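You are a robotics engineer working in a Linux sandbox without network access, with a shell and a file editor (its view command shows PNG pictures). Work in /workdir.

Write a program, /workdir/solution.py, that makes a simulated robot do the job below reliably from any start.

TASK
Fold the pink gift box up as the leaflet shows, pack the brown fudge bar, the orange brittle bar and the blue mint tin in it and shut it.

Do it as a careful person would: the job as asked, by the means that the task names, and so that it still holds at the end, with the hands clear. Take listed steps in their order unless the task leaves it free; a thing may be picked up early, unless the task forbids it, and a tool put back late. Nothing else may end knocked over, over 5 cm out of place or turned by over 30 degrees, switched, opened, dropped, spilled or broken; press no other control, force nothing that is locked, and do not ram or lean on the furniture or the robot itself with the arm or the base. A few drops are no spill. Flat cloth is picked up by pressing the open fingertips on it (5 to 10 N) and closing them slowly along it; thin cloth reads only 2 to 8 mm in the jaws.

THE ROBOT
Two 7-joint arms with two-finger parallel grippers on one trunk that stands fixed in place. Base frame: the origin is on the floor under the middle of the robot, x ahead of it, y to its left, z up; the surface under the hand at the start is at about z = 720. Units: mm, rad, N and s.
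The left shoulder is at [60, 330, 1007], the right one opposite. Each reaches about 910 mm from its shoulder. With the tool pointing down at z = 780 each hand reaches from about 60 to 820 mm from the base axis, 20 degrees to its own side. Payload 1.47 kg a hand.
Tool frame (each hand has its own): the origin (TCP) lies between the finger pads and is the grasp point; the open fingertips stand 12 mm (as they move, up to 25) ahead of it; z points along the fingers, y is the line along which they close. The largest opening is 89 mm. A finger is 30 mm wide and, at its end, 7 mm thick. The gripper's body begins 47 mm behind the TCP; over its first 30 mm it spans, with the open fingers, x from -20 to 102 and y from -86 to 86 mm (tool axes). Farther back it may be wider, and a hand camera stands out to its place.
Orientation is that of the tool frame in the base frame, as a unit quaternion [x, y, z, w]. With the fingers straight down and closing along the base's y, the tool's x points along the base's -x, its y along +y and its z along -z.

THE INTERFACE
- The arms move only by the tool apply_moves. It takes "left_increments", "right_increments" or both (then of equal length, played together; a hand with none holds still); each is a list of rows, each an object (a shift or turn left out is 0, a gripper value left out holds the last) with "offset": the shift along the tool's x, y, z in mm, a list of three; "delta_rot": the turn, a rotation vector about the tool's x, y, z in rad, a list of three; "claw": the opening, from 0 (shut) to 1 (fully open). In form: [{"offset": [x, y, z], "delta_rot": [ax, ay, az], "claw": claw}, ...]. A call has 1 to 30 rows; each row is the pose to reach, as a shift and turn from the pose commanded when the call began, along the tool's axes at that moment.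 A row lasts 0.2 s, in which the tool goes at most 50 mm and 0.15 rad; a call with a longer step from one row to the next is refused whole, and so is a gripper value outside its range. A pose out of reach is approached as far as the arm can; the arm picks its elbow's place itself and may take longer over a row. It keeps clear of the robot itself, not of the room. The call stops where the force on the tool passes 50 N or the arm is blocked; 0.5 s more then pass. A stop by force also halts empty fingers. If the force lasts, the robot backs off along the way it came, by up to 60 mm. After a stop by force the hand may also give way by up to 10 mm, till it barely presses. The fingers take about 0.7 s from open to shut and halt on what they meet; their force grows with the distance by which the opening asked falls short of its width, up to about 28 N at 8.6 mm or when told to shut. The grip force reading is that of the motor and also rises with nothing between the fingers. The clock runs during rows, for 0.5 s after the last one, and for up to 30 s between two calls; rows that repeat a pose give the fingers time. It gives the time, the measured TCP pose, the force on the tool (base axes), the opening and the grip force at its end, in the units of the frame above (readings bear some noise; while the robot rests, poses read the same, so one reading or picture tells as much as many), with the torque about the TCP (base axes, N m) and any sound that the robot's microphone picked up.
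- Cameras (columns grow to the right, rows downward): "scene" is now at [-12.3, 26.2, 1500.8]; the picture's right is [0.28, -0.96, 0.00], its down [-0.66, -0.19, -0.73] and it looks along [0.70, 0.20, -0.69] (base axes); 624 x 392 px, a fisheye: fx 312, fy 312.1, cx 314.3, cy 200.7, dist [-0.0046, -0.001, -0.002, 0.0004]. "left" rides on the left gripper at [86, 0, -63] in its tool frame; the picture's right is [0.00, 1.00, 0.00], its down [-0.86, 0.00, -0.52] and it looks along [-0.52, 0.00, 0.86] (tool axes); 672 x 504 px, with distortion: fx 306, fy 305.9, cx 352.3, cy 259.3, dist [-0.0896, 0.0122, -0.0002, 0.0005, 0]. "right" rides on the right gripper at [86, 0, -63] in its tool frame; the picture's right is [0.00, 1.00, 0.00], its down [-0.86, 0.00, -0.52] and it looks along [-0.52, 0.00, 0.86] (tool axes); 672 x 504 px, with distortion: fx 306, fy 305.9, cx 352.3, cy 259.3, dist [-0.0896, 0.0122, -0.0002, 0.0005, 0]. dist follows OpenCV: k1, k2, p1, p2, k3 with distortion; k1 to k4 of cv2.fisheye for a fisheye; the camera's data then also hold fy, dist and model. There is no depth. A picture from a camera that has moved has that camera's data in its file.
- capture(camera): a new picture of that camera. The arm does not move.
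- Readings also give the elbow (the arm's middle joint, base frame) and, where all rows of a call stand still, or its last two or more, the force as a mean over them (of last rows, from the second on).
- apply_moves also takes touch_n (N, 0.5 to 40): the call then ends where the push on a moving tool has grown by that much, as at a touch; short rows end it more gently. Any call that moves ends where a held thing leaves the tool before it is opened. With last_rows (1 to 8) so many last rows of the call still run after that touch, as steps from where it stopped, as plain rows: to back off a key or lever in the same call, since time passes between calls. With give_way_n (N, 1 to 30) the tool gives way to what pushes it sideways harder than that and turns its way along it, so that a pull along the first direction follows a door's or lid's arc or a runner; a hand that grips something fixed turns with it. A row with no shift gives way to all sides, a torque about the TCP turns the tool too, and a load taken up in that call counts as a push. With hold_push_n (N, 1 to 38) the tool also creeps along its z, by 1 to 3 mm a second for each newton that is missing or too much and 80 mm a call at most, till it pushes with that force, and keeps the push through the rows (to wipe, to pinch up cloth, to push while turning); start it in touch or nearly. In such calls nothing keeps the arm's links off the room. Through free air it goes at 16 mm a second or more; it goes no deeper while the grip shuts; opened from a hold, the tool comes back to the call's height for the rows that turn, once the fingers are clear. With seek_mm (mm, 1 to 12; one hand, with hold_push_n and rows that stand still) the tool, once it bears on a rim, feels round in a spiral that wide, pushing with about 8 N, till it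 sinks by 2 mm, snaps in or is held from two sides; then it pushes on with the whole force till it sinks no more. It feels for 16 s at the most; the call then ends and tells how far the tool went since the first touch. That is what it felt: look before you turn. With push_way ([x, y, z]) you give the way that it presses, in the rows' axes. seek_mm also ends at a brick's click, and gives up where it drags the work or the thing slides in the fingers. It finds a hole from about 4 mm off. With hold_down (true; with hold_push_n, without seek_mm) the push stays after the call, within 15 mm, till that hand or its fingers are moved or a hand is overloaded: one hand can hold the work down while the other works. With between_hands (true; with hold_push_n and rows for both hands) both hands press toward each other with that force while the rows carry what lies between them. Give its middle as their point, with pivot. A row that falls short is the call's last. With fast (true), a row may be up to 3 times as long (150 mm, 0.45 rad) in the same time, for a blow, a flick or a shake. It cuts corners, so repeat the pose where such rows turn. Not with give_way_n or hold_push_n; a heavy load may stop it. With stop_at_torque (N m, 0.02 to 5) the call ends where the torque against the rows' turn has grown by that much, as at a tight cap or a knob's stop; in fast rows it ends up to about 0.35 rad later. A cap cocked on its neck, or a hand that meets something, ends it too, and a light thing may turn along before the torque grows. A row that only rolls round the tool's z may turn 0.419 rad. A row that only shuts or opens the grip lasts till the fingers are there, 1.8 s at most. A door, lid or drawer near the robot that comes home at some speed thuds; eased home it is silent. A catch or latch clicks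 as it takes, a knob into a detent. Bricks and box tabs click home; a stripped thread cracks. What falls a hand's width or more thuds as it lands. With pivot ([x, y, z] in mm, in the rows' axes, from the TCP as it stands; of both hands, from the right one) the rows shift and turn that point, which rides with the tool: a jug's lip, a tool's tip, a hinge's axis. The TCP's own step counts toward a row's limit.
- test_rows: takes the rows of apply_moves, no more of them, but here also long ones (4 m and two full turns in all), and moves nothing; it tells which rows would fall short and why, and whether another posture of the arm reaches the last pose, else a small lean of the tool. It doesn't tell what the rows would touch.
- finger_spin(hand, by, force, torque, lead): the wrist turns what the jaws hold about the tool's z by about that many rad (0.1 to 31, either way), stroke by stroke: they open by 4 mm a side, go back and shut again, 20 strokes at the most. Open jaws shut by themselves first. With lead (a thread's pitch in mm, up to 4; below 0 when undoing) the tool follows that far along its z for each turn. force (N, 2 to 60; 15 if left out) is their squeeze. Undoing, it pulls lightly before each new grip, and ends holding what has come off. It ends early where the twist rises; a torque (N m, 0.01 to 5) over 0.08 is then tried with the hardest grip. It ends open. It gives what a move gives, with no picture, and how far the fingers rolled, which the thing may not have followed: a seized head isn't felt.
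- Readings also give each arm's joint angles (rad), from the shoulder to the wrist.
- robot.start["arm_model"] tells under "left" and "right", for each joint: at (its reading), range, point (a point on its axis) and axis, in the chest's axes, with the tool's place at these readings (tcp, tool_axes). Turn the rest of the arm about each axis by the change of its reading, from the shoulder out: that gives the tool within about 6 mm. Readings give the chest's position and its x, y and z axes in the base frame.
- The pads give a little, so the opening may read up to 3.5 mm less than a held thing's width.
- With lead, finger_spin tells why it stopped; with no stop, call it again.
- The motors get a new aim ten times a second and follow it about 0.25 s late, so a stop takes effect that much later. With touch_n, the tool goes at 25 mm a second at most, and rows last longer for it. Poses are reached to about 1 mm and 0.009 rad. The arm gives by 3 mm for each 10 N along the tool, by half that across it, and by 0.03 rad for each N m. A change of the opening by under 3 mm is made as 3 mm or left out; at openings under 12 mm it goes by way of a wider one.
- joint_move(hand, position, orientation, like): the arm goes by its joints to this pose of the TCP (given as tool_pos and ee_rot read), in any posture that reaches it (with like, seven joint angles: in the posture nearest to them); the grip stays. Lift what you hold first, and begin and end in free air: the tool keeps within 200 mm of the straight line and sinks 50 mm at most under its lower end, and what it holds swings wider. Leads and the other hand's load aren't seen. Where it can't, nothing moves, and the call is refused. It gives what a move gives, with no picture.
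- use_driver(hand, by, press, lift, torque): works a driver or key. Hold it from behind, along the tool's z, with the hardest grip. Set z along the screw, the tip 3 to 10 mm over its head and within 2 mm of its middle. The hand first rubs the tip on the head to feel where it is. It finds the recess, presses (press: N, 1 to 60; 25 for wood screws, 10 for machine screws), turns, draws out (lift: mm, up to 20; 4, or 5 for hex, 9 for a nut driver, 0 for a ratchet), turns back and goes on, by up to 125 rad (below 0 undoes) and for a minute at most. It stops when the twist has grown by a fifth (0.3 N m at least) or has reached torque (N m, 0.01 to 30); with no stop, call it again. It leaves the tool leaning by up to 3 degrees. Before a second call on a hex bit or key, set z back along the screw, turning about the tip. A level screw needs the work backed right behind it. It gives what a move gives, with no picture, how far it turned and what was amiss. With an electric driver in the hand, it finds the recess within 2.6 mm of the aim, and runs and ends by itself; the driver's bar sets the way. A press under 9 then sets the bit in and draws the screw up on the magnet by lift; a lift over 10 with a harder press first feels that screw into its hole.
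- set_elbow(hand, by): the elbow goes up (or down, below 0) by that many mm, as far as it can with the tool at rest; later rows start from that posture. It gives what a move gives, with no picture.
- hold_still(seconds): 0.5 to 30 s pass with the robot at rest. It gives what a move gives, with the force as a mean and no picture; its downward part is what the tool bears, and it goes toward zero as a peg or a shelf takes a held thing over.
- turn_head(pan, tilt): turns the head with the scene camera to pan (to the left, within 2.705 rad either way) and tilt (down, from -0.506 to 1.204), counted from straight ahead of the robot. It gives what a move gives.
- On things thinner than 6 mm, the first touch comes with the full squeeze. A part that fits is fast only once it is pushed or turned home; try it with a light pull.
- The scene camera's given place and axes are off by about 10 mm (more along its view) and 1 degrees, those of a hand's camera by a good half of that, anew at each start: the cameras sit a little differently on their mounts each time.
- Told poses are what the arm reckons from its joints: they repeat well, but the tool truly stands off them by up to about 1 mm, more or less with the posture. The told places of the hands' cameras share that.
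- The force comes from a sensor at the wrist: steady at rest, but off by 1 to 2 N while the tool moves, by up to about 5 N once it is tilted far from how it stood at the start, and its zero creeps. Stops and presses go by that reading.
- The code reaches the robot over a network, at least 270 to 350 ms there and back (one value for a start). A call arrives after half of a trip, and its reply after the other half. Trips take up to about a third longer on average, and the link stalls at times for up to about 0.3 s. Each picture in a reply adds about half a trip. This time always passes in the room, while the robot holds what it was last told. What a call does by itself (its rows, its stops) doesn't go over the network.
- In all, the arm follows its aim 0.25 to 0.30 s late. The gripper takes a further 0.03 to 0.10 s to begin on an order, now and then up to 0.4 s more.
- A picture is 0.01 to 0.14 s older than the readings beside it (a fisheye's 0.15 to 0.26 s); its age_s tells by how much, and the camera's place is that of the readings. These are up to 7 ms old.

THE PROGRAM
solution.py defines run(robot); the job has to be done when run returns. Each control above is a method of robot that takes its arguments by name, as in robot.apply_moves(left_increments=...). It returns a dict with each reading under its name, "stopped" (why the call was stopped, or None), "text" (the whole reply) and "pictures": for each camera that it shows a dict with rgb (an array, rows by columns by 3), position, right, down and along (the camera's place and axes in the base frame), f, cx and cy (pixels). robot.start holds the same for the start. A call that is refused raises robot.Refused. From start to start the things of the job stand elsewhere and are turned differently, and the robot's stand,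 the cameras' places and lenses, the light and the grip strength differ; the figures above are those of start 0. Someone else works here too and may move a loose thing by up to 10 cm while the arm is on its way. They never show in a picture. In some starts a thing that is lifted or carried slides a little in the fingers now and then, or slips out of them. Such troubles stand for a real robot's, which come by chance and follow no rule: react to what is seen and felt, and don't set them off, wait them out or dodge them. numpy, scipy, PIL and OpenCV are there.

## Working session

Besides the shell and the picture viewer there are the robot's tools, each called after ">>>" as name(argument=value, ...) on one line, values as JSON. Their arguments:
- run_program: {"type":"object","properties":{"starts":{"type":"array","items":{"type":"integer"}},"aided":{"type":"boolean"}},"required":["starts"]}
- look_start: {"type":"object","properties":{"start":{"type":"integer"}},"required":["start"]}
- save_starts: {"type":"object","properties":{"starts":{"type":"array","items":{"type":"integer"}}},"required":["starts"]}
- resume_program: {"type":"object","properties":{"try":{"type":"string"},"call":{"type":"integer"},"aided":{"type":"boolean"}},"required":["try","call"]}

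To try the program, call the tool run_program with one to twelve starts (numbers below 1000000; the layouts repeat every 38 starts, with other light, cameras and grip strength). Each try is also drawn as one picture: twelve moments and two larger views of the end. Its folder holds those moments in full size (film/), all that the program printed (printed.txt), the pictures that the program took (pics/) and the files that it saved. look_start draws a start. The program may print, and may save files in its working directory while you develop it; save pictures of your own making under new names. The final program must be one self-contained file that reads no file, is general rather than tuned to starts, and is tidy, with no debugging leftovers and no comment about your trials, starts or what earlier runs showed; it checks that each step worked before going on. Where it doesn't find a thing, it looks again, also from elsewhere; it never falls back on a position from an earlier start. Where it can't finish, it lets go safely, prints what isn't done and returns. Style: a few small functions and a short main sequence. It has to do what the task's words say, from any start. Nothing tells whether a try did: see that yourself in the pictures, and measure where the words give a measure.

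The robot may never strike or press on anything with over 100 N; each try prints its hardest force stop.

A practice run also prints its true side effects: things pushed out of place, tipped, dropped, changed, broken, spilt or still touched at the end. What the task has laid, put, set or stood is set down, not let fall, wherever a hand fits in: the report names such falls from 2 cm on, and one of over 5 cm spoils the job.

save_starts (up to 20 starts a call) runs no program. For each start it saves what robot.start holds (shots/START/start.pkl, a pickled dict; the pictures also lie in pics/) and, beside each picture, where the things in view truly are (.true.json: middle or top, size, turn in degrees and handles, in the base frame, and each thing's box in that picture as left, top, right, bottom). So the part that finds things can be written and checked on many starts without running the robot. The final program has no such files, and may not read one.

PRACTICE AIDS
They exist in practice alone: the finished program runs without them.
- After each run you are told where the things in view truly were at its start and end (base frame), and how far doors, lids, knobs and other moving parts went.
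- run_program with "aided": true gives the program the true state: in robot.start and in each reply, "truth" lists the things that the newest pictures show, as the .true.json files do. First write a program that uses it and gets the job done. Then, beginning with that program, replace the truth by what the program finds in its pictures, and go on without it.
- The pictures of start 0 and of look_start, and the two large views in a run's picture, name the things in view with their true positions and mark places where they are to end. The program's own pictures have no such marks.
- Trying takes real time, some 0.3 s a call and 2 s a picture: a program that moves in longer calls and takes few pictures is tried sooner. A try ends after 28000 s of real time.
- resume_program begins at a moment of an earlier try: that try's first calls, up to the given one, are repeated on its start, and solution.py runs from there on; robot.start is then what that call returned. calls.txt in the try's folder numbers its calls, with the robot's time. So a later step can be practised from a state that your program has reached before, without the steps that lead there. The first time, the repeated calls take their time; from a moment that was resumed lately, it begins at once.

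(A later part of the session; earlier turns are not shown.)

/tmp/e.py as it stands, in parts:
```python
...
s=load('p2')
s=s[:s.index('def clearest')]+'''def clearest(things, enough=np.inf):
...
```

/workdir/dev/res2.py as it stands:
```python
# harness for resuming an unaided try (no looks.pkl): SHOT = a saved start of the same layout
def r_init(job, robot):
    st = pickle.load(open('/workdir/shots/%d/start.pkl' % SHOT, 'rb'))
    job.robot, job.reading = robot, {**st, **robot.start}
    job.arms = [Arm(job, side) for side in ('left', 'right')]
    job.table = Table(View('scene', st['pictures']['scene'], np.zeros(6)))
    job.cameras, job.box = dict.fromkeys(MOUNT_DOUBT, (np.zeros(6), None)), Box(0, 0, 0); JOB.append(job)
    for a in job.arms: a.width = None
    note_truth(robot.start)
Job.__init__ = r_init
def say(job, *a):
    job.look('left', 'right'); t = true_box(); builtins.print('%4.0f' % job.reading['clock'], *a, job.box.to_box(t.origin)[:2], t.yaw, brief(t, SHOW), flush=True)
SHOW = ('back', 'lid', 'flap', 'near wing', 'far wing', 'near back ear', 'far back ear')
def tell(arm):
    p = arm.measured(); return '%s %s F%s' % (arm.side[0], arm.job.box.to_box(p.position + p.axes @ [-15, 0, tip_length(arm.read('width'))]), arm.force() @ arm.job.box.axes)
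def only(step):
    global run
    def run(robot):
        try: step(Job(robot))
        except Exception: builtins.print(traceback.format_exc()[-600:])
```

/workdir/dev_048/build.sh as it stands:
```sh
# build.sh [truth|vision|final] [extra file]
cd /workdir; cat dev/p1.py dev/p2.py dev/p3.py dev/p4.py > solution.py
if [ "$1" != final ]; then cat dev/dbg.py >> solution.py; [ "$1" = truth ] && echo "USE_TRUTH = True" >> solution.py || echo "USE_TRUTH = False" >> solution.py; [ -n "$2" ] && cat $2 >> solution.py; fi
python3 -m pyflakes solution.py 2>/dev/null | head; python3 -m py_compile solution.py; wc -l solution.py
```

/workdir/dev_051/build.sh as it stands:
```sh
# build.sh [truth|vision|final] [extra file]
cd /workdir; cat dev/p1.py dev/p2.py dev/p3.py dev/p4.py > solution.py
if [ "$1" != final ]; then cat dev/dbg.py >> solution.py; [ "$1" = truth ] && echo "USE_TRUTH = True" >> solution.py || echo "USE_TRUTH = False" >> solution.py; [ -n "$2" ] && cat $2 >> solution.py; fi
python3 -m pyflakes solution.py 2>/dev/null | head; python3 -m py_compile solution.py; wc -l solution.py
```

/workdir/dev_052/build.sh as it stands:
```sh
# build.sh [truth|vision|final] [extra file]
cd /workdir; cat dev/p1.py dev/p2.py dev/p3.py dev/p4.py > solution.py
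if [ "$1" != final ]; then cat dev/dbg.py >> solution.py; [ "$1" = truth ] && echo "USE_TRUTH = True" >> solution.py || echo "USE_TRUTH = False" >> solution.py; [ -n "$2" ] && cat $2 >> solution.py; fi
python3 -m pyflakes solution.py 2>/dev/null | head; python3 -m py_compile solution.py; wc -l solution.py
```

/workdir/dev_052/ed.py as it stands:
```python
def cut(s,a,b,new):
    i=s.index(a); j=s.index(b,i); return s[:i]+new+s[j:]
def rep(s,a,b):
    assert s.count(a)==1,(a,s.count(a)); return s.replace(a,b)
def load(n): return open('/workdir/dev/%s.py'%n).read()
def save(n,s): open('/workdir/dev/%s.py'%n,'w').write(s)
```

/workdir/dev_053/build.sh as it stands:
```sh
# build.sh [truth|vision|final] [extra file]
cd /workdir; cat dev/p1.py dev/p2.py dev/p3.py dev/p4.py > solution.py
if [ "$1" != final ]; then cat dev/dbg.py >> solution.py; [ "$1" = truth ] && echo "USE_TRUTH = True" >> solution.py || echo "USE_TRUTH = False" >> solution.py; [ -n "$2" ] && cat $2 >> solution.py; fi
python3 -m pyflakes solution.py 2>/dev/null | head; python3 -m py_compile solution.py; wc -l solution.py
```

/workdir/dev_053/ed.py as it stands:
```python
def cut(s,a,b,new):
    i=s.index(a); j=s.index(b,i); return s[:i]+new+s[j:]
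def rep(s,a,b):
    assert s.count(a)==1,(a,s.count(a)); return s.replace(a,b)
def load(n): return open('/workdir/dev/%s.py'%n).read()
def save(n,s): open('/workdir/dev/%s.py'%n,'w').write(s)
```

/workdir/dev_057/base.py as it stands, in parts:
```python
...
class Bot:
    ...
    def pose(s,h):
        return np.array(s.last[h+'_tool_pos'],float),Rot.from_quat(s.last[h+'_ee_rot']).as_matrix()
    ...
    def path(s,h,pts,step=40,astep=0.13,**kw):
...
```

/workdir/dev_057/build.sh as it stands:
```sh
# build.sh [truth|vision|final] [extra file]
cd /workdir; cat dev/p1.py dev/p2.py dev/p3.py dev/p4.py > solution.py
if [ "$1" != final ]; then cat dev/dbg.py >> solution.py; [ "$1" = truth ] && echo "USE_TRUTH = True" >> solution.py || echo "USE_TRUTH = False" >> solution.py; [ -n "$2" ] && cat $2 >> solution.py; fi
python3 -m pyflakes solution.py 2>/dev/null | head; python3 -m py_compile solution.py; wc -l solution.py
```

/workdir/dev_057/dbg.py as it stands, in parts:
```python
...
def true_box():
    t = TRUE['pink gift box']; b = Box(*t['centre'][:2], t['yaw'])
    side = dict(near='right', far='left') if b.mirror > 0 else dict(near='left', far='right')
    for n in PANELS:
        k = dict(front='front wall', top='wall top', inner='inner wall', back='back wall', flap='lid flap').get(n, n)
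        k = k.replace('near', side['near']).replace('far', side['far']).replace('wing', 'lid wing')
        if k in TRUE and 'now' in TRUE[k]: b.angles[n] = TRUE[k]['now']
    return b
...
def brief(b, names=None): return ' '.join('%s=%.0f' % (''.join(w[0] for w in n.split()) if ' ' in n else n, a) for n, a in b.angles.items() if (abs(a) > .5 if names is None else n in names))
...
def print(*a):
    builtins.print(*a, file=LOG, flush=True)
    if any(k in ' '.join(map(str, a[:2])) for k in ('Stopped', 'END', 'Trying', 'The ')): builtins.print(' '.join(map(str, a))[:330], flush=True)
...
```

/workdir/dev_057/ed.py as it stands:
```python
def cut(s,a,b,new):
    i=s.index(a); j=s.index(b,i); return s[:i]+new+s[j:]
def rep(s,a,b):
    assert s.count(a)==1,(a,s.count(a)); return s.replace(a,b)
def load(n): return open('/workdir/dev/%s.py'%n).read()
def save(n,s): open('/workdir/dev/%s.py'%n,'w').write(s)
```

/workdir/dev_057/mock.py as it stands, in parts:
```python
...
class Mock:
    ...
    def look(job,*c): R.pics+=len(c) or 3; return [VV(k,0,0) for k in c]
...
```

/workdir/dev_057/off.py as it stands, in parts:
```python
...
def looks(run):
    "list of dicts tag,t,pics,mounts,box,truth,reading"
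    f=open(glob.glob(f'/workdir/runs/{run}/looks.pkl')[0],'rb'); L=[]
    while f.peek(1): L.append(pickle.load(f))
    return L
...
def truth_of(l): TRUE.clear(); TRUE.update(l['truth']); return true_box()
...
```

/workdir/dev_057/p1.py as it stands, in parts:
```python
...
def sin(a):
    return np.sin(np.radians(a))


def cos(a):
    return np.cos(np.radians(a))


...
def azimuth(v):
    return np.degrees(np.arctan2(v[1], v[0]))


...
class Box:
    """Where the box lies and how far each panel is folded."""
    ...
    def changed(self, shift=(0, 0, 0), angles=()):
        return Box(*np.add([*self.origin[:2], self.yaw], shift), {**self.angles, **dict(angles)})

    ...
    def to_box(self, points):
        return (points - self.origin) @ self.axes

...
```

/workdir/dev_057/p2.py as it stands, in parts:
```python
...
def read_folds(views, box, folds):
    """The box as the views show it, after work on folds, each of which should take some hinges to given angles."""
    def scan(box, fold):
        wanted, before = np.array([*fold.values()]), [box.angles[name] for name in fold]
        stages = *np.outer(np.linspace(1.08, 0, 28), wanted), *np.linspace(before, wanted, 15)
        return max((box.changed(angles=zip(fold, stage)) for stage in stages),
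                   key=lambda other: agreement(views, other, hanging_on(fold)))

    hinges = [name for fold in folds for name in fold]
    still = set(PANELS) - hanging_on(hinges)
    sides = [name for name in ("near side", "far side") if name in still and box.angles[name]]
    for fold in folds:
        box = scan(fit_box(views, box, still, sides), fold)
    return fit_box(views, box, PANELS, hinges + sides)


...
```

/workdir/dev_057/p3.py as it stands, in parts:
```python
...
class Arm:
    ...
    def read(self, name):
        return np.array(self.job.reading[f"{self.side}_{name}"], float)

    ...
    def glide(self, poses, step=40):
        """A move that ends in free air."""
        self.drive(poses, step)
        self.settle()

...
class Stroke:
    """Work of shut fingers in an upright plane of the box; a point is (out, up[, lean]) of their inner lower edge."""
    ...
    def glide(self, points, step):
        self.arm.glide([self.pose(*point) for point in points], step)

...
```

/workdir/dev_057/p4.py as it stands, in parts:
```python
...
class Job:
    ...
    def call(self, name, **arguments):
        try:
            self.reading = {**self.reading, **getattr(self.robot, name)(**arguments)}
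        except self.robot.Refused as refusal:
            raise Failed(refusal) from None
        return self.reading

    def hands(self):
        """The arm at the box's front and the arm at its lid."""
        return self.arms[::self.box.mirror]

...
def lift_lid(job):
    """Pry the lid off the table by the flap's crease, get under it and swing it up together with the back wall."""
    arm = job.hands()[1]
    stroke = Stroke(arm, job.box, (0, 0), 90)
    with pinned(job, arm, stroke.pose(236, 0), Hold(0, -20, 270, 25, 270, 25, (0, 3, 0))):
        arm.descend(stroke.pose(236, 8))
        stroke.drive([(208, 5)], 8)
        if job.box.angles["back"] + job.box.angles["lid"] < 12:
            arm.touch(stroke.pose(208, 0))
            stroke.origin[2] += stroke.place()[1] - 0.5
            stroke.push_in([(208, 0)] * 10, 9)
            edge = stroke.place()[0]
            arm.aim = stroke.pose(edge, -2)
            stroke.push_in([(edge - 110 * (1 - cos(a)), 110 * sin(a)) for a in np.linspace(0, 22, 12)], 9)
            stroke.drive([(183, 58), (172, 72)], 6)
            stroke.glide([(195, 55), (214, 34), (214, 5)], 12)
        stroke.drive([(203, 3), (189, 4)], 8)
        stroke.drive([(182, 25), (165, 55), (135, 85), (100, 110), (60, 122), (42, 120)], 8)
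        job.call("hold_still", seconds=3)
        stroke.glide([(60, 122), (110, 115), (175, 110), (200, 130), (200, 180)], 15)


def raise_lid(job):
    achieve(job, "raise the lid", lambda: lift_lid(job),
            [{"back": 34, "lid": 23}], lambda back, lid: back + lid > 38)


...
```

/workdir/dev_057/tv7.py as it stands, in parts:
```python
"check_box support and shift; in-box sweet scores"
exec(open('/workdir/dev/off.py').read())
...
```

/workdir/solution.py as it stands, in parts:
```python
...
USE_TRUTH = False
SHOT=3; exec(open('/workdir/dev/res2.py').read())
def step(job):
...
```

>>> resume_program(try="057_start79", call=541, aided=true)

```text
start 79: the program ran to its end; ended at 1216 s after 53 calls; force stops 0; side effects: gift box flap is still touched; picture: runs/058_start79/film.png
truly, at the start (base frame, mm): pink gift box middle [604.0, -110.0, 721.0], turned 132.0 degrees; brown fudge bar middle [419.0, 67.0, 728.0], turned -34.0 degrees; pink gift box inside top [603.0, -111.0, 723.0], turned 132.0 degrees; orange brittle bar middle [328.0, -175.0, 728.0], turned 127.0 degrees; blue mint tin middle [739.0, -332.0, 728.0], turned -68.0 degrees; pink gift box right side middle [537.0, -34.0, 721.0], turned to -0.0 degrees (shut 90.0, open 0.0); pink gift box right front ear middle [595.0, 17.0, 721.0], turned to -0.0 degrees (shut 90.0, open 0.0); pink gift box lid flap middle [445.0, -252.0, 721.0], turned to 0.0 degrees (shut 90.0, open 0.0); pink gift box right back ear middle [481.0, -85.0, 721.0], turned to 0.0 degrees (shut 90.0, open 0.0); pink gift box left lid wing middle [553.0, -277.0, 721.0], turned to 0.0 degrees (shut 90.0, open 0.0); pink gift box lid middle [494.0, -208.0, 721.0], turned to 0.0 degrees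 (shut 90.0, open 0.0); pink gift box right lid wing middle [432.0, -141.0, 721.0], turned to 0.0 degrees (shut 90.0, open 0.0); pink gift box left back ear middle [615.0, -235.0, 721.0], turned to 0.0 degrees (shut 90.0, open 0.0); pink gift box back wall middle [547.0, -160.0, 721.0], turned to 0.0 degrees (shut 90.0, open 0.0); pink gift box front wall middle [661.0, -59.0, 721.0], turned to -0.0 degrees (shut 90.0, open 0.0); pink gift box wall top middle [678.0, -44.0, 721.0], turned to -0.0 degrees (shut 90.0, open 0.0)
truly, at the end (base frame, mm): pink gift box middle [544.0, 43.0, 721.0], turned -180.0 degrees; brown fudge bar middle [595.0, 47.0, 731.0], turned 89.0 degrees; pink gift box inside top [544.0, 41.0, 723.0], turned -180.0 degrees; orange brittle bar middle [490.0, 47.0, 731.0], turned -89.0 degrees; blue mint tin middle [542.0, 38.0, 731.0], turned -68.0 degrees; pink gift box lid middle [544.0, -37.0, 777.0], turned to 98.2 degrees (shut 90.0, open 0.0); pink gift box back wall middle [544.0, -33.0, 725.0], turned to 9.5 degrees (shut 90.0, open 0.0); pink gift box wall top middle [544.0, 96.0, 761.0], turned to 81.7 degrees (shut 90.0, open 0.0); pink gift box right back ear middle [485.0, -7.0, 740.0], turned to 100.1 degrees (shut 90.0, open 0.0); pink gift box left back ear middle [603.0, -7.0, 741.0], turned to 99.6 degrees (shut 90.0, open 0.0); pink gift box inner wall middle [544.0, 92.0, 742.0], turned to 97.2 degrees (shut 90.0, open 0.0); pink gift box front wall middle [544.0, 100.0, 741.0], turned to 89.3 degrees (shut 90.0, open 0.0); pink gift box right lid wing middle [470.0, -23.0, 775.0], turned to 101.1 degrees (shut 90.0, open 0.0); pink gift box left lid wing middle [618.0, -23.0, 775.0], turned to 101.4 degrees (shut 90.0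, open 0.0); pink gift box lid flap middle [544.0, -6.0, 830.0], turned to 57.8 degrees (shut 90.0, open 0.0); pink gift box left side middle [625.0, 43.0, 741.0], turned to 90.6 degrees (shut 90.0, open 0.0)
truly, parts that move: pink gift box right side turns from 90 (shut) to 0 (open) degrees: -0 at the start, -0 to 159 on the way, 91.2 at the end; pink gift box right front ear turns from 90 (shut) to 0 (open) degrees: -0 at the start, -73.9 to 157.3 on the way, 89.7 at the end; pink gift box lid flap turns from 90 (shut) to 0 (open) degrees: 0 at the start, 0 to 102.1 on the way, 57.8 at the end; pink gift box right back ear turns from 90 (shut) to 0 (open) degrees: 0 at the start, -73.8 to 156.2 on the way, 100.1 at the end; pink gift box left lid wing turns from 90 (shut) to 0 (open) degrees: 0 at the start, 0 to 169.6 on the way, 101.4 at the end; pink gift box lid turns from 90 (shut) to 0 (open) degrees: 0 at the start, 0 to 131.6 on the way, 98.2 at the end; pink gift box right lid wing turns from 90 (shut) to 0 (open) degrees: 0 at the start, 0 to 168.7 on the way, 101.1 at the end; pink gift box left back ear turns from 90 (shut) to 0 (open) degrees: 0 at the start, -77 to 150.4 on the way, 99.6 at the end
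[array([-0.5,  0.1]), array([-0.5,  0. ])] err [ 0.5 -0.1  0. ] -179.84580104870128 -180.0 front=89 top=81 inner=98 lid=46 flap=55 ns=91 nw=94 nfe=90 fs=90 fw=100 ffe=90
1168 546 l [  0.1 -45.9  47.2] F[ 4.4 -1.8 11.6] r [  0.3 195.8 146.5] F[ 0.   0.1 -0.1] [-0.5  0.1] -180.0 back=7 lid=46 flap=55 nw=94 nbe=87 fw=100 fbe=84
1170 547 l [ -0.1 -46.1  47.1] F[ 4.1 -1.8 11.4] r [ -0.3 194.3  58.5] F[ 0.3 -0.  -0.2] [-0.5  0.1] -180.0 back=7 lid=46 flap=55 nw=94 nbe=87 fw=100 fbe=84
1173 548 l [ -0.2 -46.2  47.1] F[ 4.5 -2.2 11.9] r [  0.3 120.6  55.8] F[ 0.   1.2 -0.9] [-1.5  0.1] -180.0 back=12 lid=51 flap=55 nw=94 nbe=87 fw=100 fbe=84
1177 549 l [ -4.8 -52.2  48.6] F[ 0.9 -7.  12.2] r [-5.1 65.1 60. ] F[ 0.4 17.3  8.2] [-5.5 -8.9] -179.0 back=28 lid=87 flap=55 nw=97 nbe=108 fw=101 fbe=103
1180 550 l [ -5.9 -55.2  48.9] F[  1.2 -10.7  12.8] r [-6.5 43.8 62.9] F[-5.2  5.5  7.6] [ -6.5 -11.9] -179.0 back=45 lid=89 flap=55 nw=132 nbe=108 fw=133 fbe=109
1183 551 l [ -5.6 -53.8  48.9] F[-0.  -9.1 12.2] r [-3.7 45.7 43.8] F[ 3.6 15.3 13.4] [ -5.5 -10.9] 180.0 back=21 lid=126 flap=55 nw=166 nbe=108 fw=167 fbe=108
1186 552 l [ -5.8 -54.1  49. ] F[ 0.1 -9.6 12.2] r [-4.1 47.2 38.8] F[ 1.3 18.3 15.9] [ -5.5 -10.9] -180.0 back=17 lid=129 flap=55 nw=169 nbe=108 fw=169 fbe=108
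1188 553 l [  0.6 -77.   61.7] F[ 0.1 -0.  -0.1] r [-1.8 36.  36.4] F[ 1.7  8.7 18.3] [ -2.6 -24.9] -179.0 back=12 lid=132 flap=55 nw=168 nbe=108 fw=168 fbe=108
1192 554 l [  0.7 -77.1  61.8] F[0.  0.3 0. ] r [ 3.5 30.7 12.5] F[3.1 2.5 7.5] [  0.3 -65.9] -180.0 back=9 lid=80 flap=55 nw=100 nbe=87 fw=101 fbe=84
1195 555 l [  0.2 -60.4  78.3] F[-0.8  0.  -0.4] r [ 3.5 30.7 12.3] F[ 8.9  5.  20. ] [  0.3 -65.9] -180.0 back=9 lid=79 flap=55 nw=100 nbe=87 fw=101 fbe=84
1199 556 l [  0.4 -40.4  52.7] F[-1.  -0.1  0.1] r [ 3.5 30.6 12.3] F[ 8.9  5.1 20.4] [  0.3 -65.9] -180.0 back=9 lid=79 flap=55 nw=100 nbe=87 fw=101 fbe=84
1215 end [  0.3 -69.9] -180.0 back=10 lid=98 flap=58 nw=101 nbe=100 fw=101 fbe=100
```

```bash
cd /workdir && cat > dev/t9.py <<'E'
exec(open('/workdir/dev/off.py').read())
import os
for r in sorted(glob.glob('/workdir/runs/05[123]_*')):
    L=looks(os.path.basename(r)); out=[]
    def last(tag):
        ls=[l for l in L if tag in l['tag'] and 'see_box' in l['tag']]
        return ls[-1] if ls else None
    a,b,c=last('fold_lid_edges'),last('raise_lid'),[l for l in L if 'fold_ears' in l['tag'] and 'see_box' in l['tag']]
    if not b: continue
    i=[k for k,l in enumerate(L) if l is c[0]][0]
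    t0=truth_of(L[i-1]); e=t0.to_box(Box(*L[i-1]['box']).origin)[:2]
    seen=L[i+1]['box'][3]; t1=truth_of(c[0]).angles; ta=truth_of(a).angles; tb=truth_of(b).angles
    j=[k for k,l in enumerate(L) if l is b][0]; sb=L[j+1]['box'][3]
    print(r[-11:], t0.mirror, e, 'seen %.0f %.0f'%(seen['near back ear'],seen['far back ear']), 'true',t1['near back ear'],t1['far back ear'],'|',ta['near back ear'],ta['far back ear'],'|',tb['near back ear'],tb['far back ear'],'back',tb['back'],tb['lid'],'seen %.0f %.0f'%(sb['back'],sb['lid']), 'w',tb['near wing'],tb['far wing'],'fl',tb['flap'])
E
python3 dev/t9.py
```

```text
051_start39 1 [0.1 0.2] seen 88 88 true 86.1 84.7 | 86.0 84.6 | 86.1 85.2 back 30.4 25.9 seen 35 20 w 95.3 100.8 fl 55.4
051_start41 1 [0.1 1.2] seen 89 86 true 86.9 84.9 | 86.8 84.8 | 86.9 85.6 back 33.7 21.6 seen 37 18 w 95.4 98.5 fl 55.2
051_start42 1 [ 0.2 -0. ] seen 88 87 true 86.5 85.1 | 86.4 85.1 | 86.5 85.8 back 33.5 22.0 seen 34 21 w 95.5 99.9 fl 55.1
051_start44 1 [0.6 0. ] seen 89 88 true 86.3 84.7 | 86.2 84.6 | 86.3 85.1 back 30.3 26.7 seen 34 23 w 93.2 101.6 fl 55.7
051_start45 -1 [-0.6  0.8] seen 91 87 true 88.2 84.0 | 88.1 84.0 | 88.1 84.8 back 30.7 25.7 seen 35 20 w 92.5 98.1 fl 55.7
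051_start46 1 [-0.2  0.3] seen 89 86 true 86.9 83.7 | 86.8 83.6 | 86.9 84.5 back 30.2 26.4 seen 35 21 w 94.7 98.3 fl 55.4
051_start47 -1 [ 0.  -0.5] seen 88 89 true 84.6 86.8 | 84.6 86.7 | 84.9 86.8 back 29.9 26.9 seen 34 22 w 93.0 100.5 fl 54.5
051_start48 1 [-0.1  0.2] seen 88 88 true 86.7 85.2 | 86.6 85.2 | 86.7 85.4 back 30.6 26.8 seen 33 24 w 93.2 100.4 fl 54.8
051_start57 1 [0.7 0.3] seen 91 88 true 86.5 85.5 | 86.4 85.4 | 86.5 85.5 back 31.5 25.1 seen 35 22 w 93.2 100.1 fl 54.8
051_start59 1 [-1.3 -0.3] seen 88 89 true 85.3 85.7 | 85.2 85.6 | 85.5 85.7 back 30.8 25.3 seen 34 22 w 94.2 99.7 fl 55.9
051_start73 1 [0.2 0.1] seen 88 87 true 85.9 84.9 | 85.8 84.8 | 85.9 85.2 back 30.9 26.1 seen 35 22 w 92.4 99.4 fl 56.5
052_start51 1 [0.5 0.9] seen 89 85 true 86.7 82.9 | 86.6 82.9 | 86.7 84.2 back 31.2 24.9 seen 35 20 w 93.3 98.4 fl 55.1
052_start52 -1 [-0.8  0.9] seen 88 87 true 85.9 85.6 | 85.9 85.5 | 85.9 85.7 back 33.0 22.9 seen 36 20 w 93.1 99.9 fl 55.5
052_start53 1 [-0.   0.4] seen 88 85 true 86.2 83.9 | 86.1 83.8 | 86.2 84.4 back 28.3 28.5 seen 31 25 w 95.7 98.8 fl 55.9
052_start54 -1 [-0.1  0.3] seen 88 88 true 85.4 84.9 | 85.3 84.8 | 85.4 85.0 back 28.2 28.9 seen 34 22 w 92.7 98.5 fl 55.1
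052_start55 1 [-0.1  1.3] seen 89 87 true 86.8 84.5 | 86.7 84.4 | 86.8 85.2 back 31.1 24.9 seen 36 19 w 92.7 99.8 fl 55.8
052_start58 -1 [-0.4 -0.6] seen 89 88 true 86.2 85.6 | 86.1 85.5 | 86.2 85.6 back 31.1 25.3 seen 35 22 w 93.1 100.4 fl 54.9
052_start60 -1 [0.  0.5] seen 88 87 true 86.3 84.8 | 86.2 84.8 | 86.3 84.8 back 31.4 24.5 seen 36 20 w 92.6 99.1 fl 55.4
052_start64 1 [0.4 0.8] seen 91 85 true 88.4 83.8 | 88.3 83.7 | 88.3 84.0 back 27.1 30.2 seen 31 26 w 93.6 99.1 fl 55.0
052_start65 -1 [-0.7  0.3] seen 88 88 true 86.3 84.8 | 86.2 84.7 | 86.3 85.7 back 34.1 20.5 seen 38 16 w 93.6 99.1 fl 56.2
052_start66 -1 [0.1 0.6] seen 88 88 true 85.3 85.1 | 85.3 85.0 | 85.4 85.1 back 28.5 28.3 seen 33 23 w 92.9 101.0 fl 55.1
053_start43 1 [0.1 0. ] seen 88 85 true 87.4 84.6 | 87.4 84.5 | 87.4 85.1 back 30.3 26.4 seen 34 22 w 93.8 98.7 fl 54.9
053_start46 1 [-0.7  0.4] seen 87 87 true 85.2 85.5 | 85.2 85.5 | 85.2 85.5 back 29.5 27.1 seen 30 26 w 95.3 99.1 fl 55.8
053_start50 1 [ 0.4 -0.1] seen 87 85 true 86.5 85.2 | 86.4 85.1 | 86.5 85.4 back 31.5 25.1 seen 33 23 w 93.6 99.8 fl 55.7
053_start56 1 [-0.2 -0. ] seen 88 86 true 86.6 85.3 | 86.5 85.2 | 86.6 85.3 back 29.8 26.8 seen 30 26 w 94.6 99.8 fl 55.7
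053_start59 1 [-0.9 -0.8] seen 89 88 true 87.0 85.4 | 86.9 85.4 | 87.0 85.4 back 30.7 25.8 seen 34 23 w 95.4 99.0 fl 55.3
053_start63 -1 [-0.  1.] seen 88 86 true 86.0 85.1 | 86.0 85.0 | 86.0 85.8 back 33.7 21.4 seen 36 19 w 95.4 99.6 fl 55.4
053_start67 -1 [-0.2 -0.4] seen 88 87 true 86.7 85.4 | 86.6 85.4 | 86.7 85.4 back 30.1 25.9 seen 31 25 w 94.6 98.8 fl 54.5
053_start69 -1 [0.2 0.3] seen 86 86 true 85.2 84.6 | 85.1 84.6 | 85.4 85.1 back 30.8 25.3 seen 35 21 w 94.0 99.7 fl 55.4
053_start70 1 [0.6 0.9] seen 88 85 true 87.3 84.8 | 87.2 84.7 | 87.3 85.1 back 30.3 26.3 seen 31 25 w 93.4 99.4 fl 55.1
053_start71 1 [0.5 0.6] seen 86 88 true 84.7 85.2 | 84.6 85.1 | 85.1 85.4 back 30.1 26.9 seen 33 23 w 94.7 98.2 fl 55.7
053_start72 -1 [ 0.6 -1.3] seen 86 86 true 87.2 85.5 | 87.1 85.4 | 87.2 85.6 back 32.3 24.2 seen 34 23 w 94.6 100.5 fl 55.2
053_start75 1 [-0.6  0.6] seen 87 87 true 85.9 85.7 | 85.8 85.6 | 85.9 85.7 back 32.2 24.2 seen 35 22 w 93.0 99.8 fl 55.4
```

```bash
cd /workdir && awk '$2>800 && $2<945 {printf "%s:%s:%s ", $1,$2,substr($4,1,5)}' runs/057_start79/calls.txt; python3 - <<'E'
import glob,cv2,numpy as np
caps=[l.split() for l in open('runs/057_start79/calls.txt') if 'capture' in l]
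P=[p for p in sorted(glob.glob('runs/057_start79/pics/*.png')) if '000_' not in p]
print(len(caps),len(P))
sel=[(c[0],c[1],p) for c,p in zip(caps,P) if 800<float(c[1])<945]
print([(a,b,p[-13:]) for a,b,p in sel])
sel=[s for s in sel if 'scene' not in s[2]][2:8]
ims=[cv2.putText(cv2.resize(cv2.imread(p),None,fx=.75,fy=.75,interpolation=cv2.INTER_AREA),b,(5,20),0,.6,(0,255,255)) for a,b,p in sel]
cv2.imwrite('pics/m.png',np.vstack([np.hstack(ims[:3]),np.hstack(ims[3:])]))
E
grep -A22 "lift_lid/pinned/hover l" runs/053_start46/trace.txt | cut -c1-100
```

```text
344:802.0:apply 345:803.5:apply 346:805.0:apply 347:806.0:apply 348:807.2:apply 349:812.0:joint 350:818.2:joint 351:818.5:captu 352:819.2:captu 353:819.7:captu 354:822.0:joint 355:824.8:joint 356:825.1:captu 357:825.6:captu 358:828.6:apply 359:830.6:apply 360:832.2:apply 361:833.9:apply 362:835.5:apply 363:838.2:apply 364:840.3:apply 365:843.1:apply 366:846.4:apply 367:848.3:apply 368:851.2:apply 369:854.0:apply 370:855.5:apply 371:856.8:hold_ 372:860.4:apply 373:861.9:apply 374:863.3:apply 375:864.4:apply 376:865.6:apply 377:868.4:joint 378:870.5:joint 379:870.8:captu 380:871.3:captu 381:871.7:captu 382:874.7:joint 383:876.6:joint 384:876.9:captu 385:877.4:captu 386:880.4:apply 387:882.2:apply 388:883.7:apply 389:885.4:apply 390:888.8:apply 391:890.5:apply 392:892.2:apply 393:895.1:apply 394:898.4:apply 395:900.6:apply 396:903.3:apply 397:904.8:apply 398:911.6:apply 399:915.4:hold_ 400:919.9:apply 401:921.2:apply 402:922.4:apply 403:923.5:apply 404:925.2:joint 405:927.3:joint 406:927.6:captu 407:928.1:captu 408:928.5:captu 409:931.5:apply 410:933.6:joint 411:934.6:apply 412:936.0:joint 413:938.0:apply 414:938.4:captu 415:938.9:captu 416:939.4:captu 417:942.8:joint 418:944.1:turn_ 419:944.4:captu 420:944.9:captu 159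 159
[('351', '818.5', '392_scene.png'), ('352', '819.2', '/393_left.png'), ('353', '819.7', '394_right.png'), ('356', '825.1', '397_right.png'), ('357', '825.6', '/398_left.png'), ('379', '870.8', '421_scene.png'), ('380', '871.3', '/422_left.png'), ('381', '871.7', '423_right.png'), ('384', '876.9', '426_right.png'), ('385', '877.4', '/427_left.png'), ('406', '927.6', '449_scene.png'), ('407', '928.1', '/450_left.png'), ('408', '928.5', '451_right.png'), ('414', '938.4', '457_scene.png'), ('415', '938.9', '/458_left.png'), ('416', '939.4', '459_right.png'), ('419', '944.4', '462_scene.png'), ('420', '944.9', '/463_left.png')]
 753   lift_lid/pinned/hover l [-0.6  6.8 98. ] F[ 0.5 -0.1 -0.4] w0.0/21   q[0.5 0.4 0.  1.9 0.7 0.
 757   press/descend/glide l [ 0.4  8.  22.3] F[0.4 0.2 0.2] w0.0/20   q[0.5 0.6 0.1 1.9 0.8 0.5 1.5
 759   holding/press/touch l [ 0.1  7.5 15.7] F[-0.3 -0.1  0.3] w0.0/22 touch  q[0.5 0.6 0.1 1.9 0.7
 760   holding/press/push l [-1.3  8.2 15.3] F[ 8.8 -5.3 24.3] w0.0/22   q[0.5 0.6 0.1 1.9 0.7 0.5 1
 762   holding/relieve/push l [-1.   8.  15.6] F[-0.8 -0.7 23.8] w0.0/22   q[0.5 0.6 0.1 1.9 0.8 0.5
 765   lift_lid/descend/glide r [ -1.5 235.    9.1] F[-0.3  0.1  0. ] w0.0/15   q[ 0.1  0.4 -0.   2.
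 767   run/raise_lid/lift_lid r [  0.1 207.9   5.2] F[-0.   1.1  0.8] w0.0/19   q[ 0.2  0.4 -0.   2.
 768   raise_lid/lift_lid/touch r [  0.6 208.2   0.6] F[-0.4  0.8  0.1] w0.0/22 touch  q[ 0.2  0.4 -
 771   lift_lid/push_in/push r [ -0.4 200.3   0. ] F[1.1 9.  3.4] w0.0/22   q[ 0.2  0.4 -0.1  2.2  0
 775   lift_lid/push_in/push r [ -0.3 193.   43. ] F[0.6 8.2 1.9] w0.0/22   q[ 0.2  0.3 -0.1  2.2  0
 777   run/raise_lid/lift_lid r [ -0.5 169.4  72.9] F[0.5 3.7 2.3] w0.0/16   q[ 0.3  0.3 -0.   2.1  
 779   lift_lid/glide/glide r [  0.1 208.8   4.7] F[ 0.2 -0.2  0.1] w0.0/16   q[ 0.2  0.4 -0.   2.2 
 781   run/raise_lid/lift_lid r [  0.  194.7   4.6] F[3.  8.5 3.2] w0.0/22   q[ 0.2  0.4 -0.   2.2  
 788   run/raise_lid/lift_lid r [  0.8  42.  120.9] F[-0.   1.   0.6] w0.0/22   q[ 0.4  0.3  0.   1.
 796   lift_lid/glide/glide r [  0.2 200.2 180.3] F[ 0.1  0.  -0.2] w0.0/16   q[ 0.3  0.1 -0.1  2.1 
 797   raise_lid/lift_lid/holding l [-1.4  8.  15.5] F[ 4.4 -2.9 15.1] w0.0/22   q[0.5 0.6 0.1 1.9 0
 798   see_box/stand_back/rise l [-1.5  7.6 78.9] F[-0.3 -0.   0. ] w0.0/20   q[0.5 0.5 0.  1.9 0.7 
 800   stand_back/hover/rise l [-0.6  7.5 98.3] F[ 0.  -0.3  0. ] w0.0/21   q[0.5 0.4 0.  1.9 0.6 0.
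 801   see_box/stand_back/hover l [  -0.3 -115.7  139.9] F[0.2 0.1 0. ] w0.0/20   q[ 0.5  0.3 -0.   
 802   see_box/stand_back/hover r [ -0.9 134.8 140. ] F[ 0.1 -0.1  0.1] w0.0/16   q[ 0.3  0.2 -0.   
 806   park/hover/rise r [  0.4 134.7 170.5] F[-0.3  0.3  0. ] w0.0/15   q[ 0.3  0.1 -0.   2.   0.  
 808   stand_over/park/hover r [122.5 233.5 315.8] F[ 0.1 -0.2 -0.1] w0.0/15   q[-0.2 -0.5  0.3  2.2
 809   stand_over/hover/rise l [   0.8 -115.6  169.9] F[-0.6  0.2  0.1] w0.0/20   q[ 0.5  0.2 -0.   
```

View /workdir/pics/m.png

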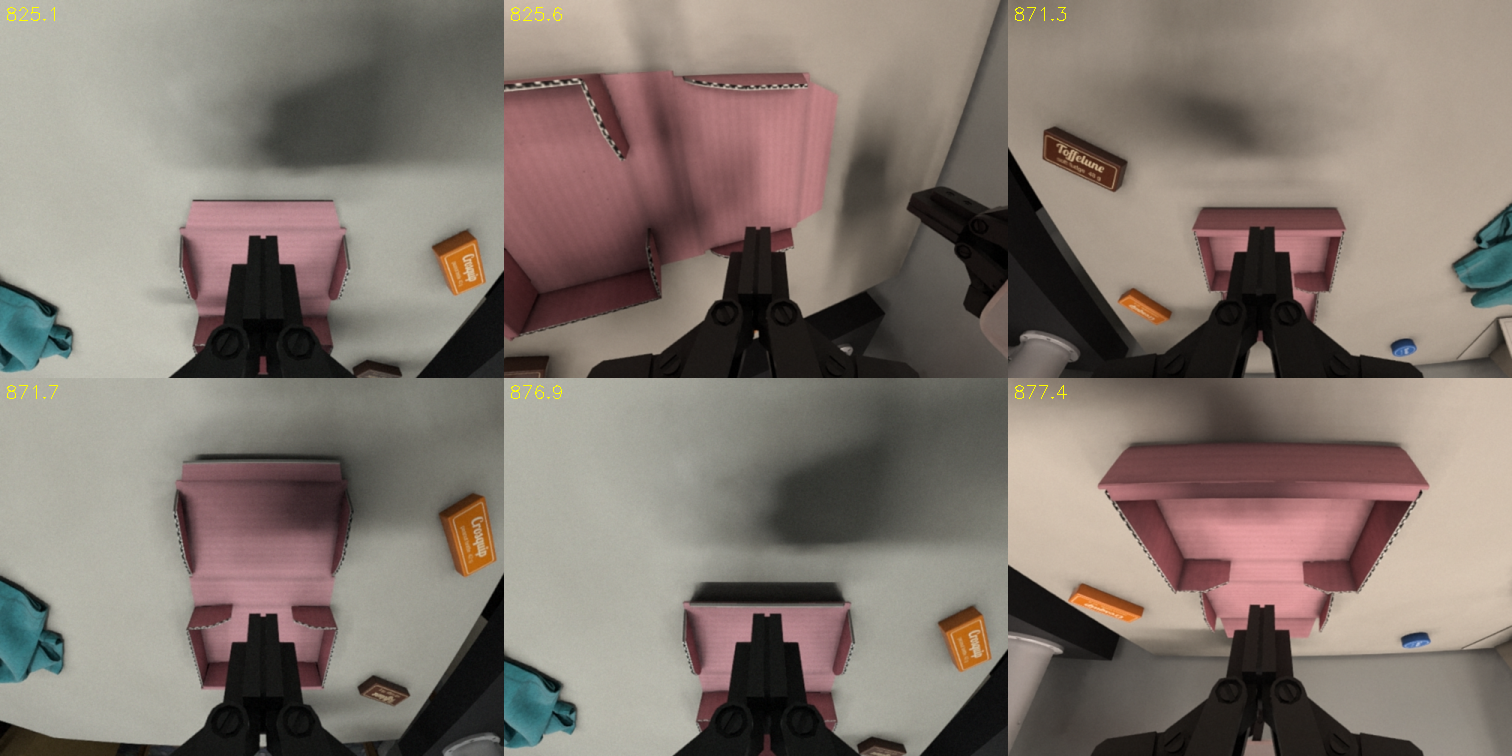

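```bash
cd /workdir && cat > dev/x.py <<'E'
SHOT=3; exec(open('/workdir/dev/res2.py').read())
def say(job, *a):
    job.look('left', 'right'); t = true_box(); builtins.print('%4.0f' % job.reading['clock'], *a, job.box.to_box(t.origin)[:2], t.yaw, [t.angles[n] for n in ('back', 'lid', 'near back ear', 'far back ear', 'near side', 'far side')], flush=True)
def step(job):
    job.look(); t = true_box()
    job.box = t; fore, aft = job.hands()
    yaw = azimuth(aft.aim.axes[:, 0]) - 90
    b = Box(*t.origin[:2], yaw, t.angles)
    d = (aft.aim.position - Stroke(aft, b, (0, 0), 90).pose(236, 0).position)[:2]
    job.box = b.changed((*d, 0)); builtins.print('err', t.to_box(job.box.origin), yaw, t.yaw, brief(t))
    globals()['check_box'] = lambda *a: None
    D = Stroke.drive
    def drive(self, points, step):
        if len(points) == 6:
            for p in points: D(self, [p], step); say(job, p, tell(aft))
        else: D(self, points, step); say(job, tell(aft))
    Stroke.drive = drive
    lift_lid(job); say(job, 'end')
only(step)
E
bash dev/build.sh vision dev/x.py
```

```text
1742 solution.py
```

>>> resume_program(try="057_start79", call=385, aided=true)

```text
start 79: the program ran to its end; ended at 937 s after 44 calls; force stops 0; side effects: gift box is still touched; picture: runs/059_start79/film.png
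truly, at the start (base frame, mm): pink gift box middle [604.0, -110.0, 721.0], turned 132.0 degrees; brown fudge bar middle [419.0, 67.0, 728.0], turned -34.0 degrees; pink gift box inside top [603.0, -111.0, 723.0], turned 132.0 degrees; orange brittle bar middle [328.0, -175.0, 728.0], turned 127.0 degrees; blue mint tin middle [739.0, -332.0, 728.0], turned -68.0 degrees; pink gift box right side middle [537.0, -34.0, 721.0], turned to -0.0 degrees (shut 90.0, open 0.0); pink gift box right front ear middle [595.0, 17.0, 721.0], turned to -0.0 degrees (shut 90.0, open 0.0); pink gift box lid flap middle [445.0, -252.0, 721.0], turned to 0.0 degrees (shut 90.0, open 0.0); pink gift box right back ear middle [481.0, -85.0, 721.0], turned to 0.0 degrees (shut 90.0, open 0.0); pink gift box left lid wing middle [553.0, -277.0, 721.0], turned to 0.0 degrees (shut 90.0, open 0.0); pink gift box lid middle [494.0, -208.0, 721.0], turned to 0.0 degrees (shut 90.0, open 0.0); pink gift box right lid wing middle [432.0, -141.0, 721.0], turned to 0.0 degrees (shut 90.0, open 0.0); pink gift box left back ear middle [615.0, -235.0, 721.0], turned to 0.0 degrees (shut 90.0, open 0.0); pink gift box back wall middle [547.0, -160.0, 721.0], turned to 0.0 degrees (shut 90.0, open 0.0); pink gift box front wall middle [661.0, -59.0, 721.0], turned to -0.0 degrees (shut 90.0, open 0.0); pink gift box wall top middle [678.0, -44.0, 721.0], turned to -0.0 degrees (shut 90.0, open 0.0)
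truly, at the end (base frame, mm): pink gift box middle [546.0, -27.0, 721.0], turned -180.0 degrees; brown fudge bar middle [341.0, 99.0, 728.0], turned -30.0 degrees; pink gift box inside top [546.0, -29.0, 723.0], turned -180.0 degrees; orange brittle bar middle [328.0, -175.0, 728.0], turned 127.0 degrees; blue mint tin middle [832.0, -330.0, 728.0], turned -68.0 degrees; pink gift box inner wall middle [546.0, 23.0, 742.0], turned to 98.1 degrees (shut 90.0, open 0.0); pink gift box wall top middle [546.0, 26.0, 761.0], turned to 80.7 degrees (shut 90.0, open 0.0); pink gift box front wall middle [546.0, 30.0, 741.0], turned to 89.3 degrees (shut 90.0, open 0.0); pink gift box left front ear middle [603.0, 26.0, 741.0], turned to 89.5 degrees (shut 90.0, open 0.0); pink gift box right front ear middle [489.0, 26.0, 741.0], turned to 89.5 degrees (shut 90.0, open 0.0); pink gift box left side middle [627.0, -27.0, 741.0], turned to 90.9 degrees (shut 90.0, open 0.0); pink gift box right side middle [465.0, -28.0, 741.0], turned to 90.9 degrees (shut 90.0, open 0.0); pink gift box right back ear middle [487.0, -82.0, 740.0], turned to 87.2 degrees (shut 90.0, open 0.0); pink gift box left back ear middle [605.0, -83.0, 740.0], turned to 83.5 degrees (shut 90.0, open 0.0); pink gift box back wall middle [546.0, -103.0, 723.0], turned to 3.6 degrees (shut 90.0, open 0.0); pink gift box lid flap middle [547.0, -180.0, 821.0], turned to 54.8 degrees (shut 90.0, open 0.0)
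truly, parts that move: pink gift box right side turns from 90 (shut) to 0 (open) degrees: -0 at the start, -0 to 159 on the way, 90.9 at the end; pink gift box right front ear turns from 90 (shut) to 0 (open) degrees: -0 at the start, -73.9 to 157.3 on the way, 89.5 at the end; pink gift box lid flap turns from 90 (shut) to 0 (open) degrees: 0 at the start, 0 to 102.1 on the way, 54.8 at the end; pink gift box right back ear turns from 90 (shut) to 0 (open) degrees: 0 at the start, -73.8 to 156.2 on the way, 87.2 at the end; pink gift box left lid wing turns from 90 (shut) to 0 (open) degrees: 0 at the start, 0 to 169.6 on the way, 100.1 at the end; pink gift box lid turns from 90 (shut) to 0 (open) degrees: 0 at the start, 0 to 90.3 on the way, 49.5 at the end; pink gift box right lid wing turns from 90 (shut) to 0 (open) degrees: 0 at the start, 0 to 158.9 on the way, 94.3 at the end; pink gift box left back ear turns from 90 (shut) to 0 (open) degrees: 0 at the start, -77 to 150.4 on the way, 83.5 at the end
err [-0.6 -0.6  0. ] -179.8378613822931 -180.0 front=89 top=81 inner=98 flap=55 ns=91 nfe=90 nbe=87 fs=91 fw=100 ffe=90 fbe=84
 892 r [  0.2 208.6   4.9] F[-0.4  1.7  0.8] [-1.4  1.6] -180.0 [0.0, -0.0, 87.2, 83.5, 90.9, 90.9]
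 903 r [ -0.3 168.4  72.5] F[0.1 3.7 1.9] [-1.4  1.6] -180.0 [5.8, 41.6, 87.2, 83.5, 90.9, 90.9]
 908 r [ -0.5 196.3   5.2] F[ 2.3 10.7  3.9] [-1.4  1.6] -180.0 [0.0, 18.6, 87.2, 83.5, 90.9, 90.9]
 911 (182, 25) r [ -0.6 186.4  26. ] F[1.8 7.7 4. ] [-1.4  1.6] -180.0 [0.0, 31.7, 87.2, 83.5, 90.9, 90.9]
 914 (165, 55) r [ -1.  165.4  55.3] F[-0.5  2.7  1.4] [-1.4  1.6] -180.0 [8.7, 40.6, 87.2, 83.5, 90.9, 90.9]
 917 (135, 85) r [ -0.4 134.9  85.4] F[0.1 1.  0.2] [-1.4  1.6] -180.0 [16.7, 51.8, 87.2, 83.5, 90.9, 90.9]
 920 (100, 110) r [ -0.4  99.8 110.7] F[-0.5  0.9 -0.6] [-1.4  1.6] -180.0 [20.1, 68.0, 87.2, 83.5, 90.9, 90.9]
 923 (60, 122) r [ -0.8  59.7 122.7] F[0.3 0.8 1. ] [-1.4  1.6] -180.0 [16.5, 84.6, 87.2, 83.5, 90.9, 90.9]
 926 (42, 120) r [ -0.9  41.4 120.5] F[-0.4  0.6  0.6] [-1.4  1.6] -180.0 [15.3, 90.2, 87.2, 83.5, 90.9, 90.9]
 936 end [-1.4  1.6] -180.0 [3.6, 49.5, 87.2, 83.5, 90.9, 90.9]
```

```bash
cd /workdir && python3 - <<'E'
exec(open('/workdir/dev/ed.py').read())
s=load('p4')
s=cut(s,'''        stroke.drive([(182, 25), (165, 55), (135, 85)''','def raise_lid','''        stroke.drive([(182, 25), (165, 55), (145, 45, 18), (115.5, 27.5, 35)], 8)
        stroke.drive([(56.7 + 66 * cos(a), 1.5 + 66 * sin(a), 35) for a in range(30, 91, 10)], 6)
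        job.call("hold_still", seconds=3)
        stroke.glide([(120, 56, 35), (195, 58, 10), (200, 180)], 15)


''')
save('p4',s)
E
python3 - <<'E'
s=open('/workdir/dev/x.py').read().replace("if len(points) == 6:","if len(points) >= 4:"); open('/workdir/dev/x.py','w').write(s)
E
bash dev/build.sh vision dev/x.py
```

```text
1743 solution.py
```

>>> resume_program(try="057_start79", call=385, aided=true)

```text
start 79: the program ran to its end; ended at 949 s after 60 calls; force stops 0; side effects: gift box is still touched; picture: runs/060_start79/film.png
truly, at the start (base frame, mm): pink gift box middle [604.0, -110.0, 721.0], turned 132.0 degrees; brown fudge bar middle [419.0, 67.0, 728.0], turned -34.0 degrees; pink gift box inside top [603.0, -111.0, 723.0], turned 132.0 degrees; orange brittle bar middle [328.0, -175.0, 728.0], turned 127.0 degrees; blue mint tin middle [739.0, -332.0, 728.0], turned -68.0 degrees; pink gift box right side middle [537.0, -34.0, 721.0], turned to -0.0 degrees (shut 90.0, open 0.0); pink gift box right front ear middle [595.0, 17.0, 721.0], turned to -0.0 degrees (shut 90.0, open 0.0); pink gift box lid flap middle [445.0, -252.0, 721.0], turned to 0.0 degrees (shut 90.0, open 0.0); pink gift box right back ear middle [481.0, -85.0, 721.0], turned to 0.0 degrees (shut 90.0, open 0.0); pink gift box left lid wing middle [553.0, -277.0, 721.0], turned to 0.0 degrees (shut 90.0, open 0.0); pink gift box lid middle [494.0, -208.0, 721.0], turned to 0.0 degrees (shut 90.0, open 0.0); pink gift box right lid wing middle [432.0, -141.0, 721.0], turned to 0.0 degrees (shut 90.0, open 0.0); pink gift box left back ear middle [615.0, -235.0, 721.0], turned to 0.0 degrees (shut 90.0, open 0.0); pink gift box back wall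 middle [547.0, -160.0, 721.0], turned to 0.0 degrees (shut 90.0, open 0.0); pink gift box front wall middle [661.0, -59.0, 721.0], turned to -0.0 degrees (shut 90.0, open 0.0); pink gift box wall top middle [678.0, -44.0, 721.0], turned to -0.0 degrees (shut 90.0, open 0.0)
truly, at the end (base frame, mm): pink gift box middle [546.0, -27.0, 721.0], turned -180.0 degrees; brown fudge bar middle [341.0, 99.0, 728.0], turned -30.0 degrees; pink gift box inside top [546.0, -29.0, 723.0], turned -180.0 degrees; orange brittle bar middle [328.0, -175.0, 728.0], turned 127.0 degrees; blue mint tin middle [832.0, -330.0, 728.0], turned -68.0 degrees; pink gift box inner wall middle [546.0, 23.0, 742.0], turned to 98.1 degrees (shut 90.0, open 0.0); pink gift box wall top middle [546.0, 26.0, 761.0], turned to 80.7 degrees (shut 90.0, open 0.0); pink gift box front wall middle [546.0, 30.0, 741.0], turned to 89.3 degrees (shut 90.0, open 0.0); pink gift box right side middle [465.0, -28.0, 741.0], turned to 90.9 degrees (shut 90.0, open 0.0); pink gift box left side middle [627.0, -27.0, 741.0], turned to 90.3 degrees (shut 90.0, open 0.0); pink gift box back wall middle [546.0, -99.0, 734.0], turned to 37.7 degrees (shut 90.0, open 0.0); pink gift box right back ear middle [487.0, -82.0, 740.0], turned to 87.2 degrees (shut 90.0, open 0.0); pink gift box left back ear middle [605.0, -82.0, 741.0], turned to 85.4 degrees (shut 90.0, open 0.0); pink gift box lid flap middle [547.0, -155.0, 851.0], turned to 54.5 degrees (shut 90.0, open 0.0); pink gift box lid middle [547.0, -138.0, 791.0], turned to 25.1 degrees (shut 90.0, open 0.0); pink gift box left lid wing middle [621.0, -127.0, 800.0], turned to 100.1 degrees (shut 90.0, open 0.0)
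truly, parts that move: pink gift box right side turns from 90 (shut) to 0 (open) degrees: -0 at the start, -0 to 90.9 on the way, 90.9 at the end; pink gift box right front ear turns from 90 (shut) to 0 (open) degrees: -0 at the start, -0 to -0 on the way, -0 at the end; pink gift box lid flap turns from 90 (shut) to 0 (open) degrees: 0 at the start, 0 to 90.1 on the way, 54.5 at the end; pink gift box right back ear turns from 90 (shut) to 0 (open) degrees: 0 at the start, 0 to 88.6 on the way, 87.2 at the end; pink gift box left lid wing turns from 90 (shut) to 0 (open) degrees: 0 at the start, 0 to 100.1 on the way, 100.1 at the end; pink gift box lid turns from 90 (shut) to 0 (open) degrees: 0 at the start, 0 to 53.4 on the way, 25.1 at the end; pink gift box right lid wing turns from 90 (shut) to 0 (open) degrees: 0 at the start, 0 to 94.3 on the way, 94.3 at the end; pink gift box left back ear turns from 90 (shut) to 0 (open) degrees: 0 at the start, 0 to 88.4 on the way, 85.4 at the end
err [-0.4 -0.8  0. ] -179.8378613822931 -180.0 front=89 top=81 inner=98 flap=55 ns=91 nbe=87 fs=91 fw=100 fbe=84
 894 r [ -0.1 208.1   5.3] F[-0.4  2.2  0.8] [-1.6  1.8] -180.0 [0.0, -0.0, 87.2, 83.5, 90.9, 90.9]
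 905 r [ -0.4 168.7  72.4] F[-0.3  3.1  1.2] [-1.6  1.8] -180.0 [6.2, 41.0, 87.2, 83.5, 90.9, 90.9]
 910 r [ -0.6 196.5   5.1] F[ 3.  11.6  3.7] [-1.6  1.8] -180.0 [-0.0, 18.4, 87.2, 83.5, 90.9, 90.9]
 913 (182, 25) r [ -1.  186.5  26.1] F[2.1 8.  3.7] [-1.6  1.8] -180.0 [0.0, 31.7, 87.2, 83.5, 90.9, 90.9]
 916 (165, 55) r [ -1.3 165.4  55.3] F[0.2 2.7 0.6] [-1.6  1.8] -180.0 [8.5, 40.8, 87.2, 83.5, 90.9, 90.9]
 918 (145, 45, 18) r [ -0.3 144.7  45.5] F[-0.1  1.2 -1.1] [-1.6  1.8] -180.0 [8.5, 42.8, 87.2, 83.5, 90.9, 90.9]
 921 (115.5, 27.5, 35) r [ -1.4 116.8  28.9] F[0.7 4.1 0.9] [-1.6  1.8] -180.0 [2.6, 53.3, 87.2, 83.5, 90.9, 90.9]
 923 (np.float64(113.85767664977296), np.float64(34.49999999999999), 35) r [ -1.4 116.   34.3] F[ 0.8  5.1 -1.6] [-1.6  1.8] -180.0 [10.2, 46.2, 87.2, 83.5, 90.9, 90.9]
 925 (np.float64(107.25893324585255), np.float64(43.92398223931159), 35) r [ -1.5 113.2  42.7] F[ 1.4  9.4 -1. ] [-1.6  1.8] -180.0 [21.2, 46.4, 87.2, 83.5, 90.9, 90.8]
 928 (np.float64(99.1239822393116), np.float64(52.05893324585255), 35) r [ -1. 100.  52.] F[-0.7  3.1 -2.7] [-1.6  1.8] -180.0 [31.3, 46.4, 87.2, 83.5, 90.9, 90.3]
 930 (np.float64(89.70000000000002), np.float64(58.657676649772945), 35) r [-1.  90.4 59. ] F[-0.7  3.3 -2. ] [-1.6  1.8] -180.0 [42.1, 46.0, 87.2, 83.5, 90.9, 90.3]
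 932 (np.float64(79.27332945949415), np.float64(63.51971297186995), 35) r [-1.  79.5 64. ] F[-0.6  2.8 -1.6] [-1.6  1.8] -180.0 [52.3, 45.1, 87.3, 83.5, 90.9, 90.3]
 934 (np.float64(68.16077972601741), np.float64(66.49731169880573), 35) r [-0.6 68.6 66.8] F[-1.4  2.4 -1.3] [-1.6  1.8] -180.0 [62.8, 44.6, 88.0, 83.5, 90.9, 90.3]
 937 (np.float64(56.70000000000001), np.float64(67.5), 35) r [-0.4 57.9 68.7] F[-0.9  3.7 -0.6] [-1.6  1.8] -180.0 [73.5, 41.8, 88.6, 88.4, 90.9, 90.3]
 948 end [-1.6  1.8] -180.0 [37.7, 25.1, 87.2, 85.4, 90.9, 90.3]
```

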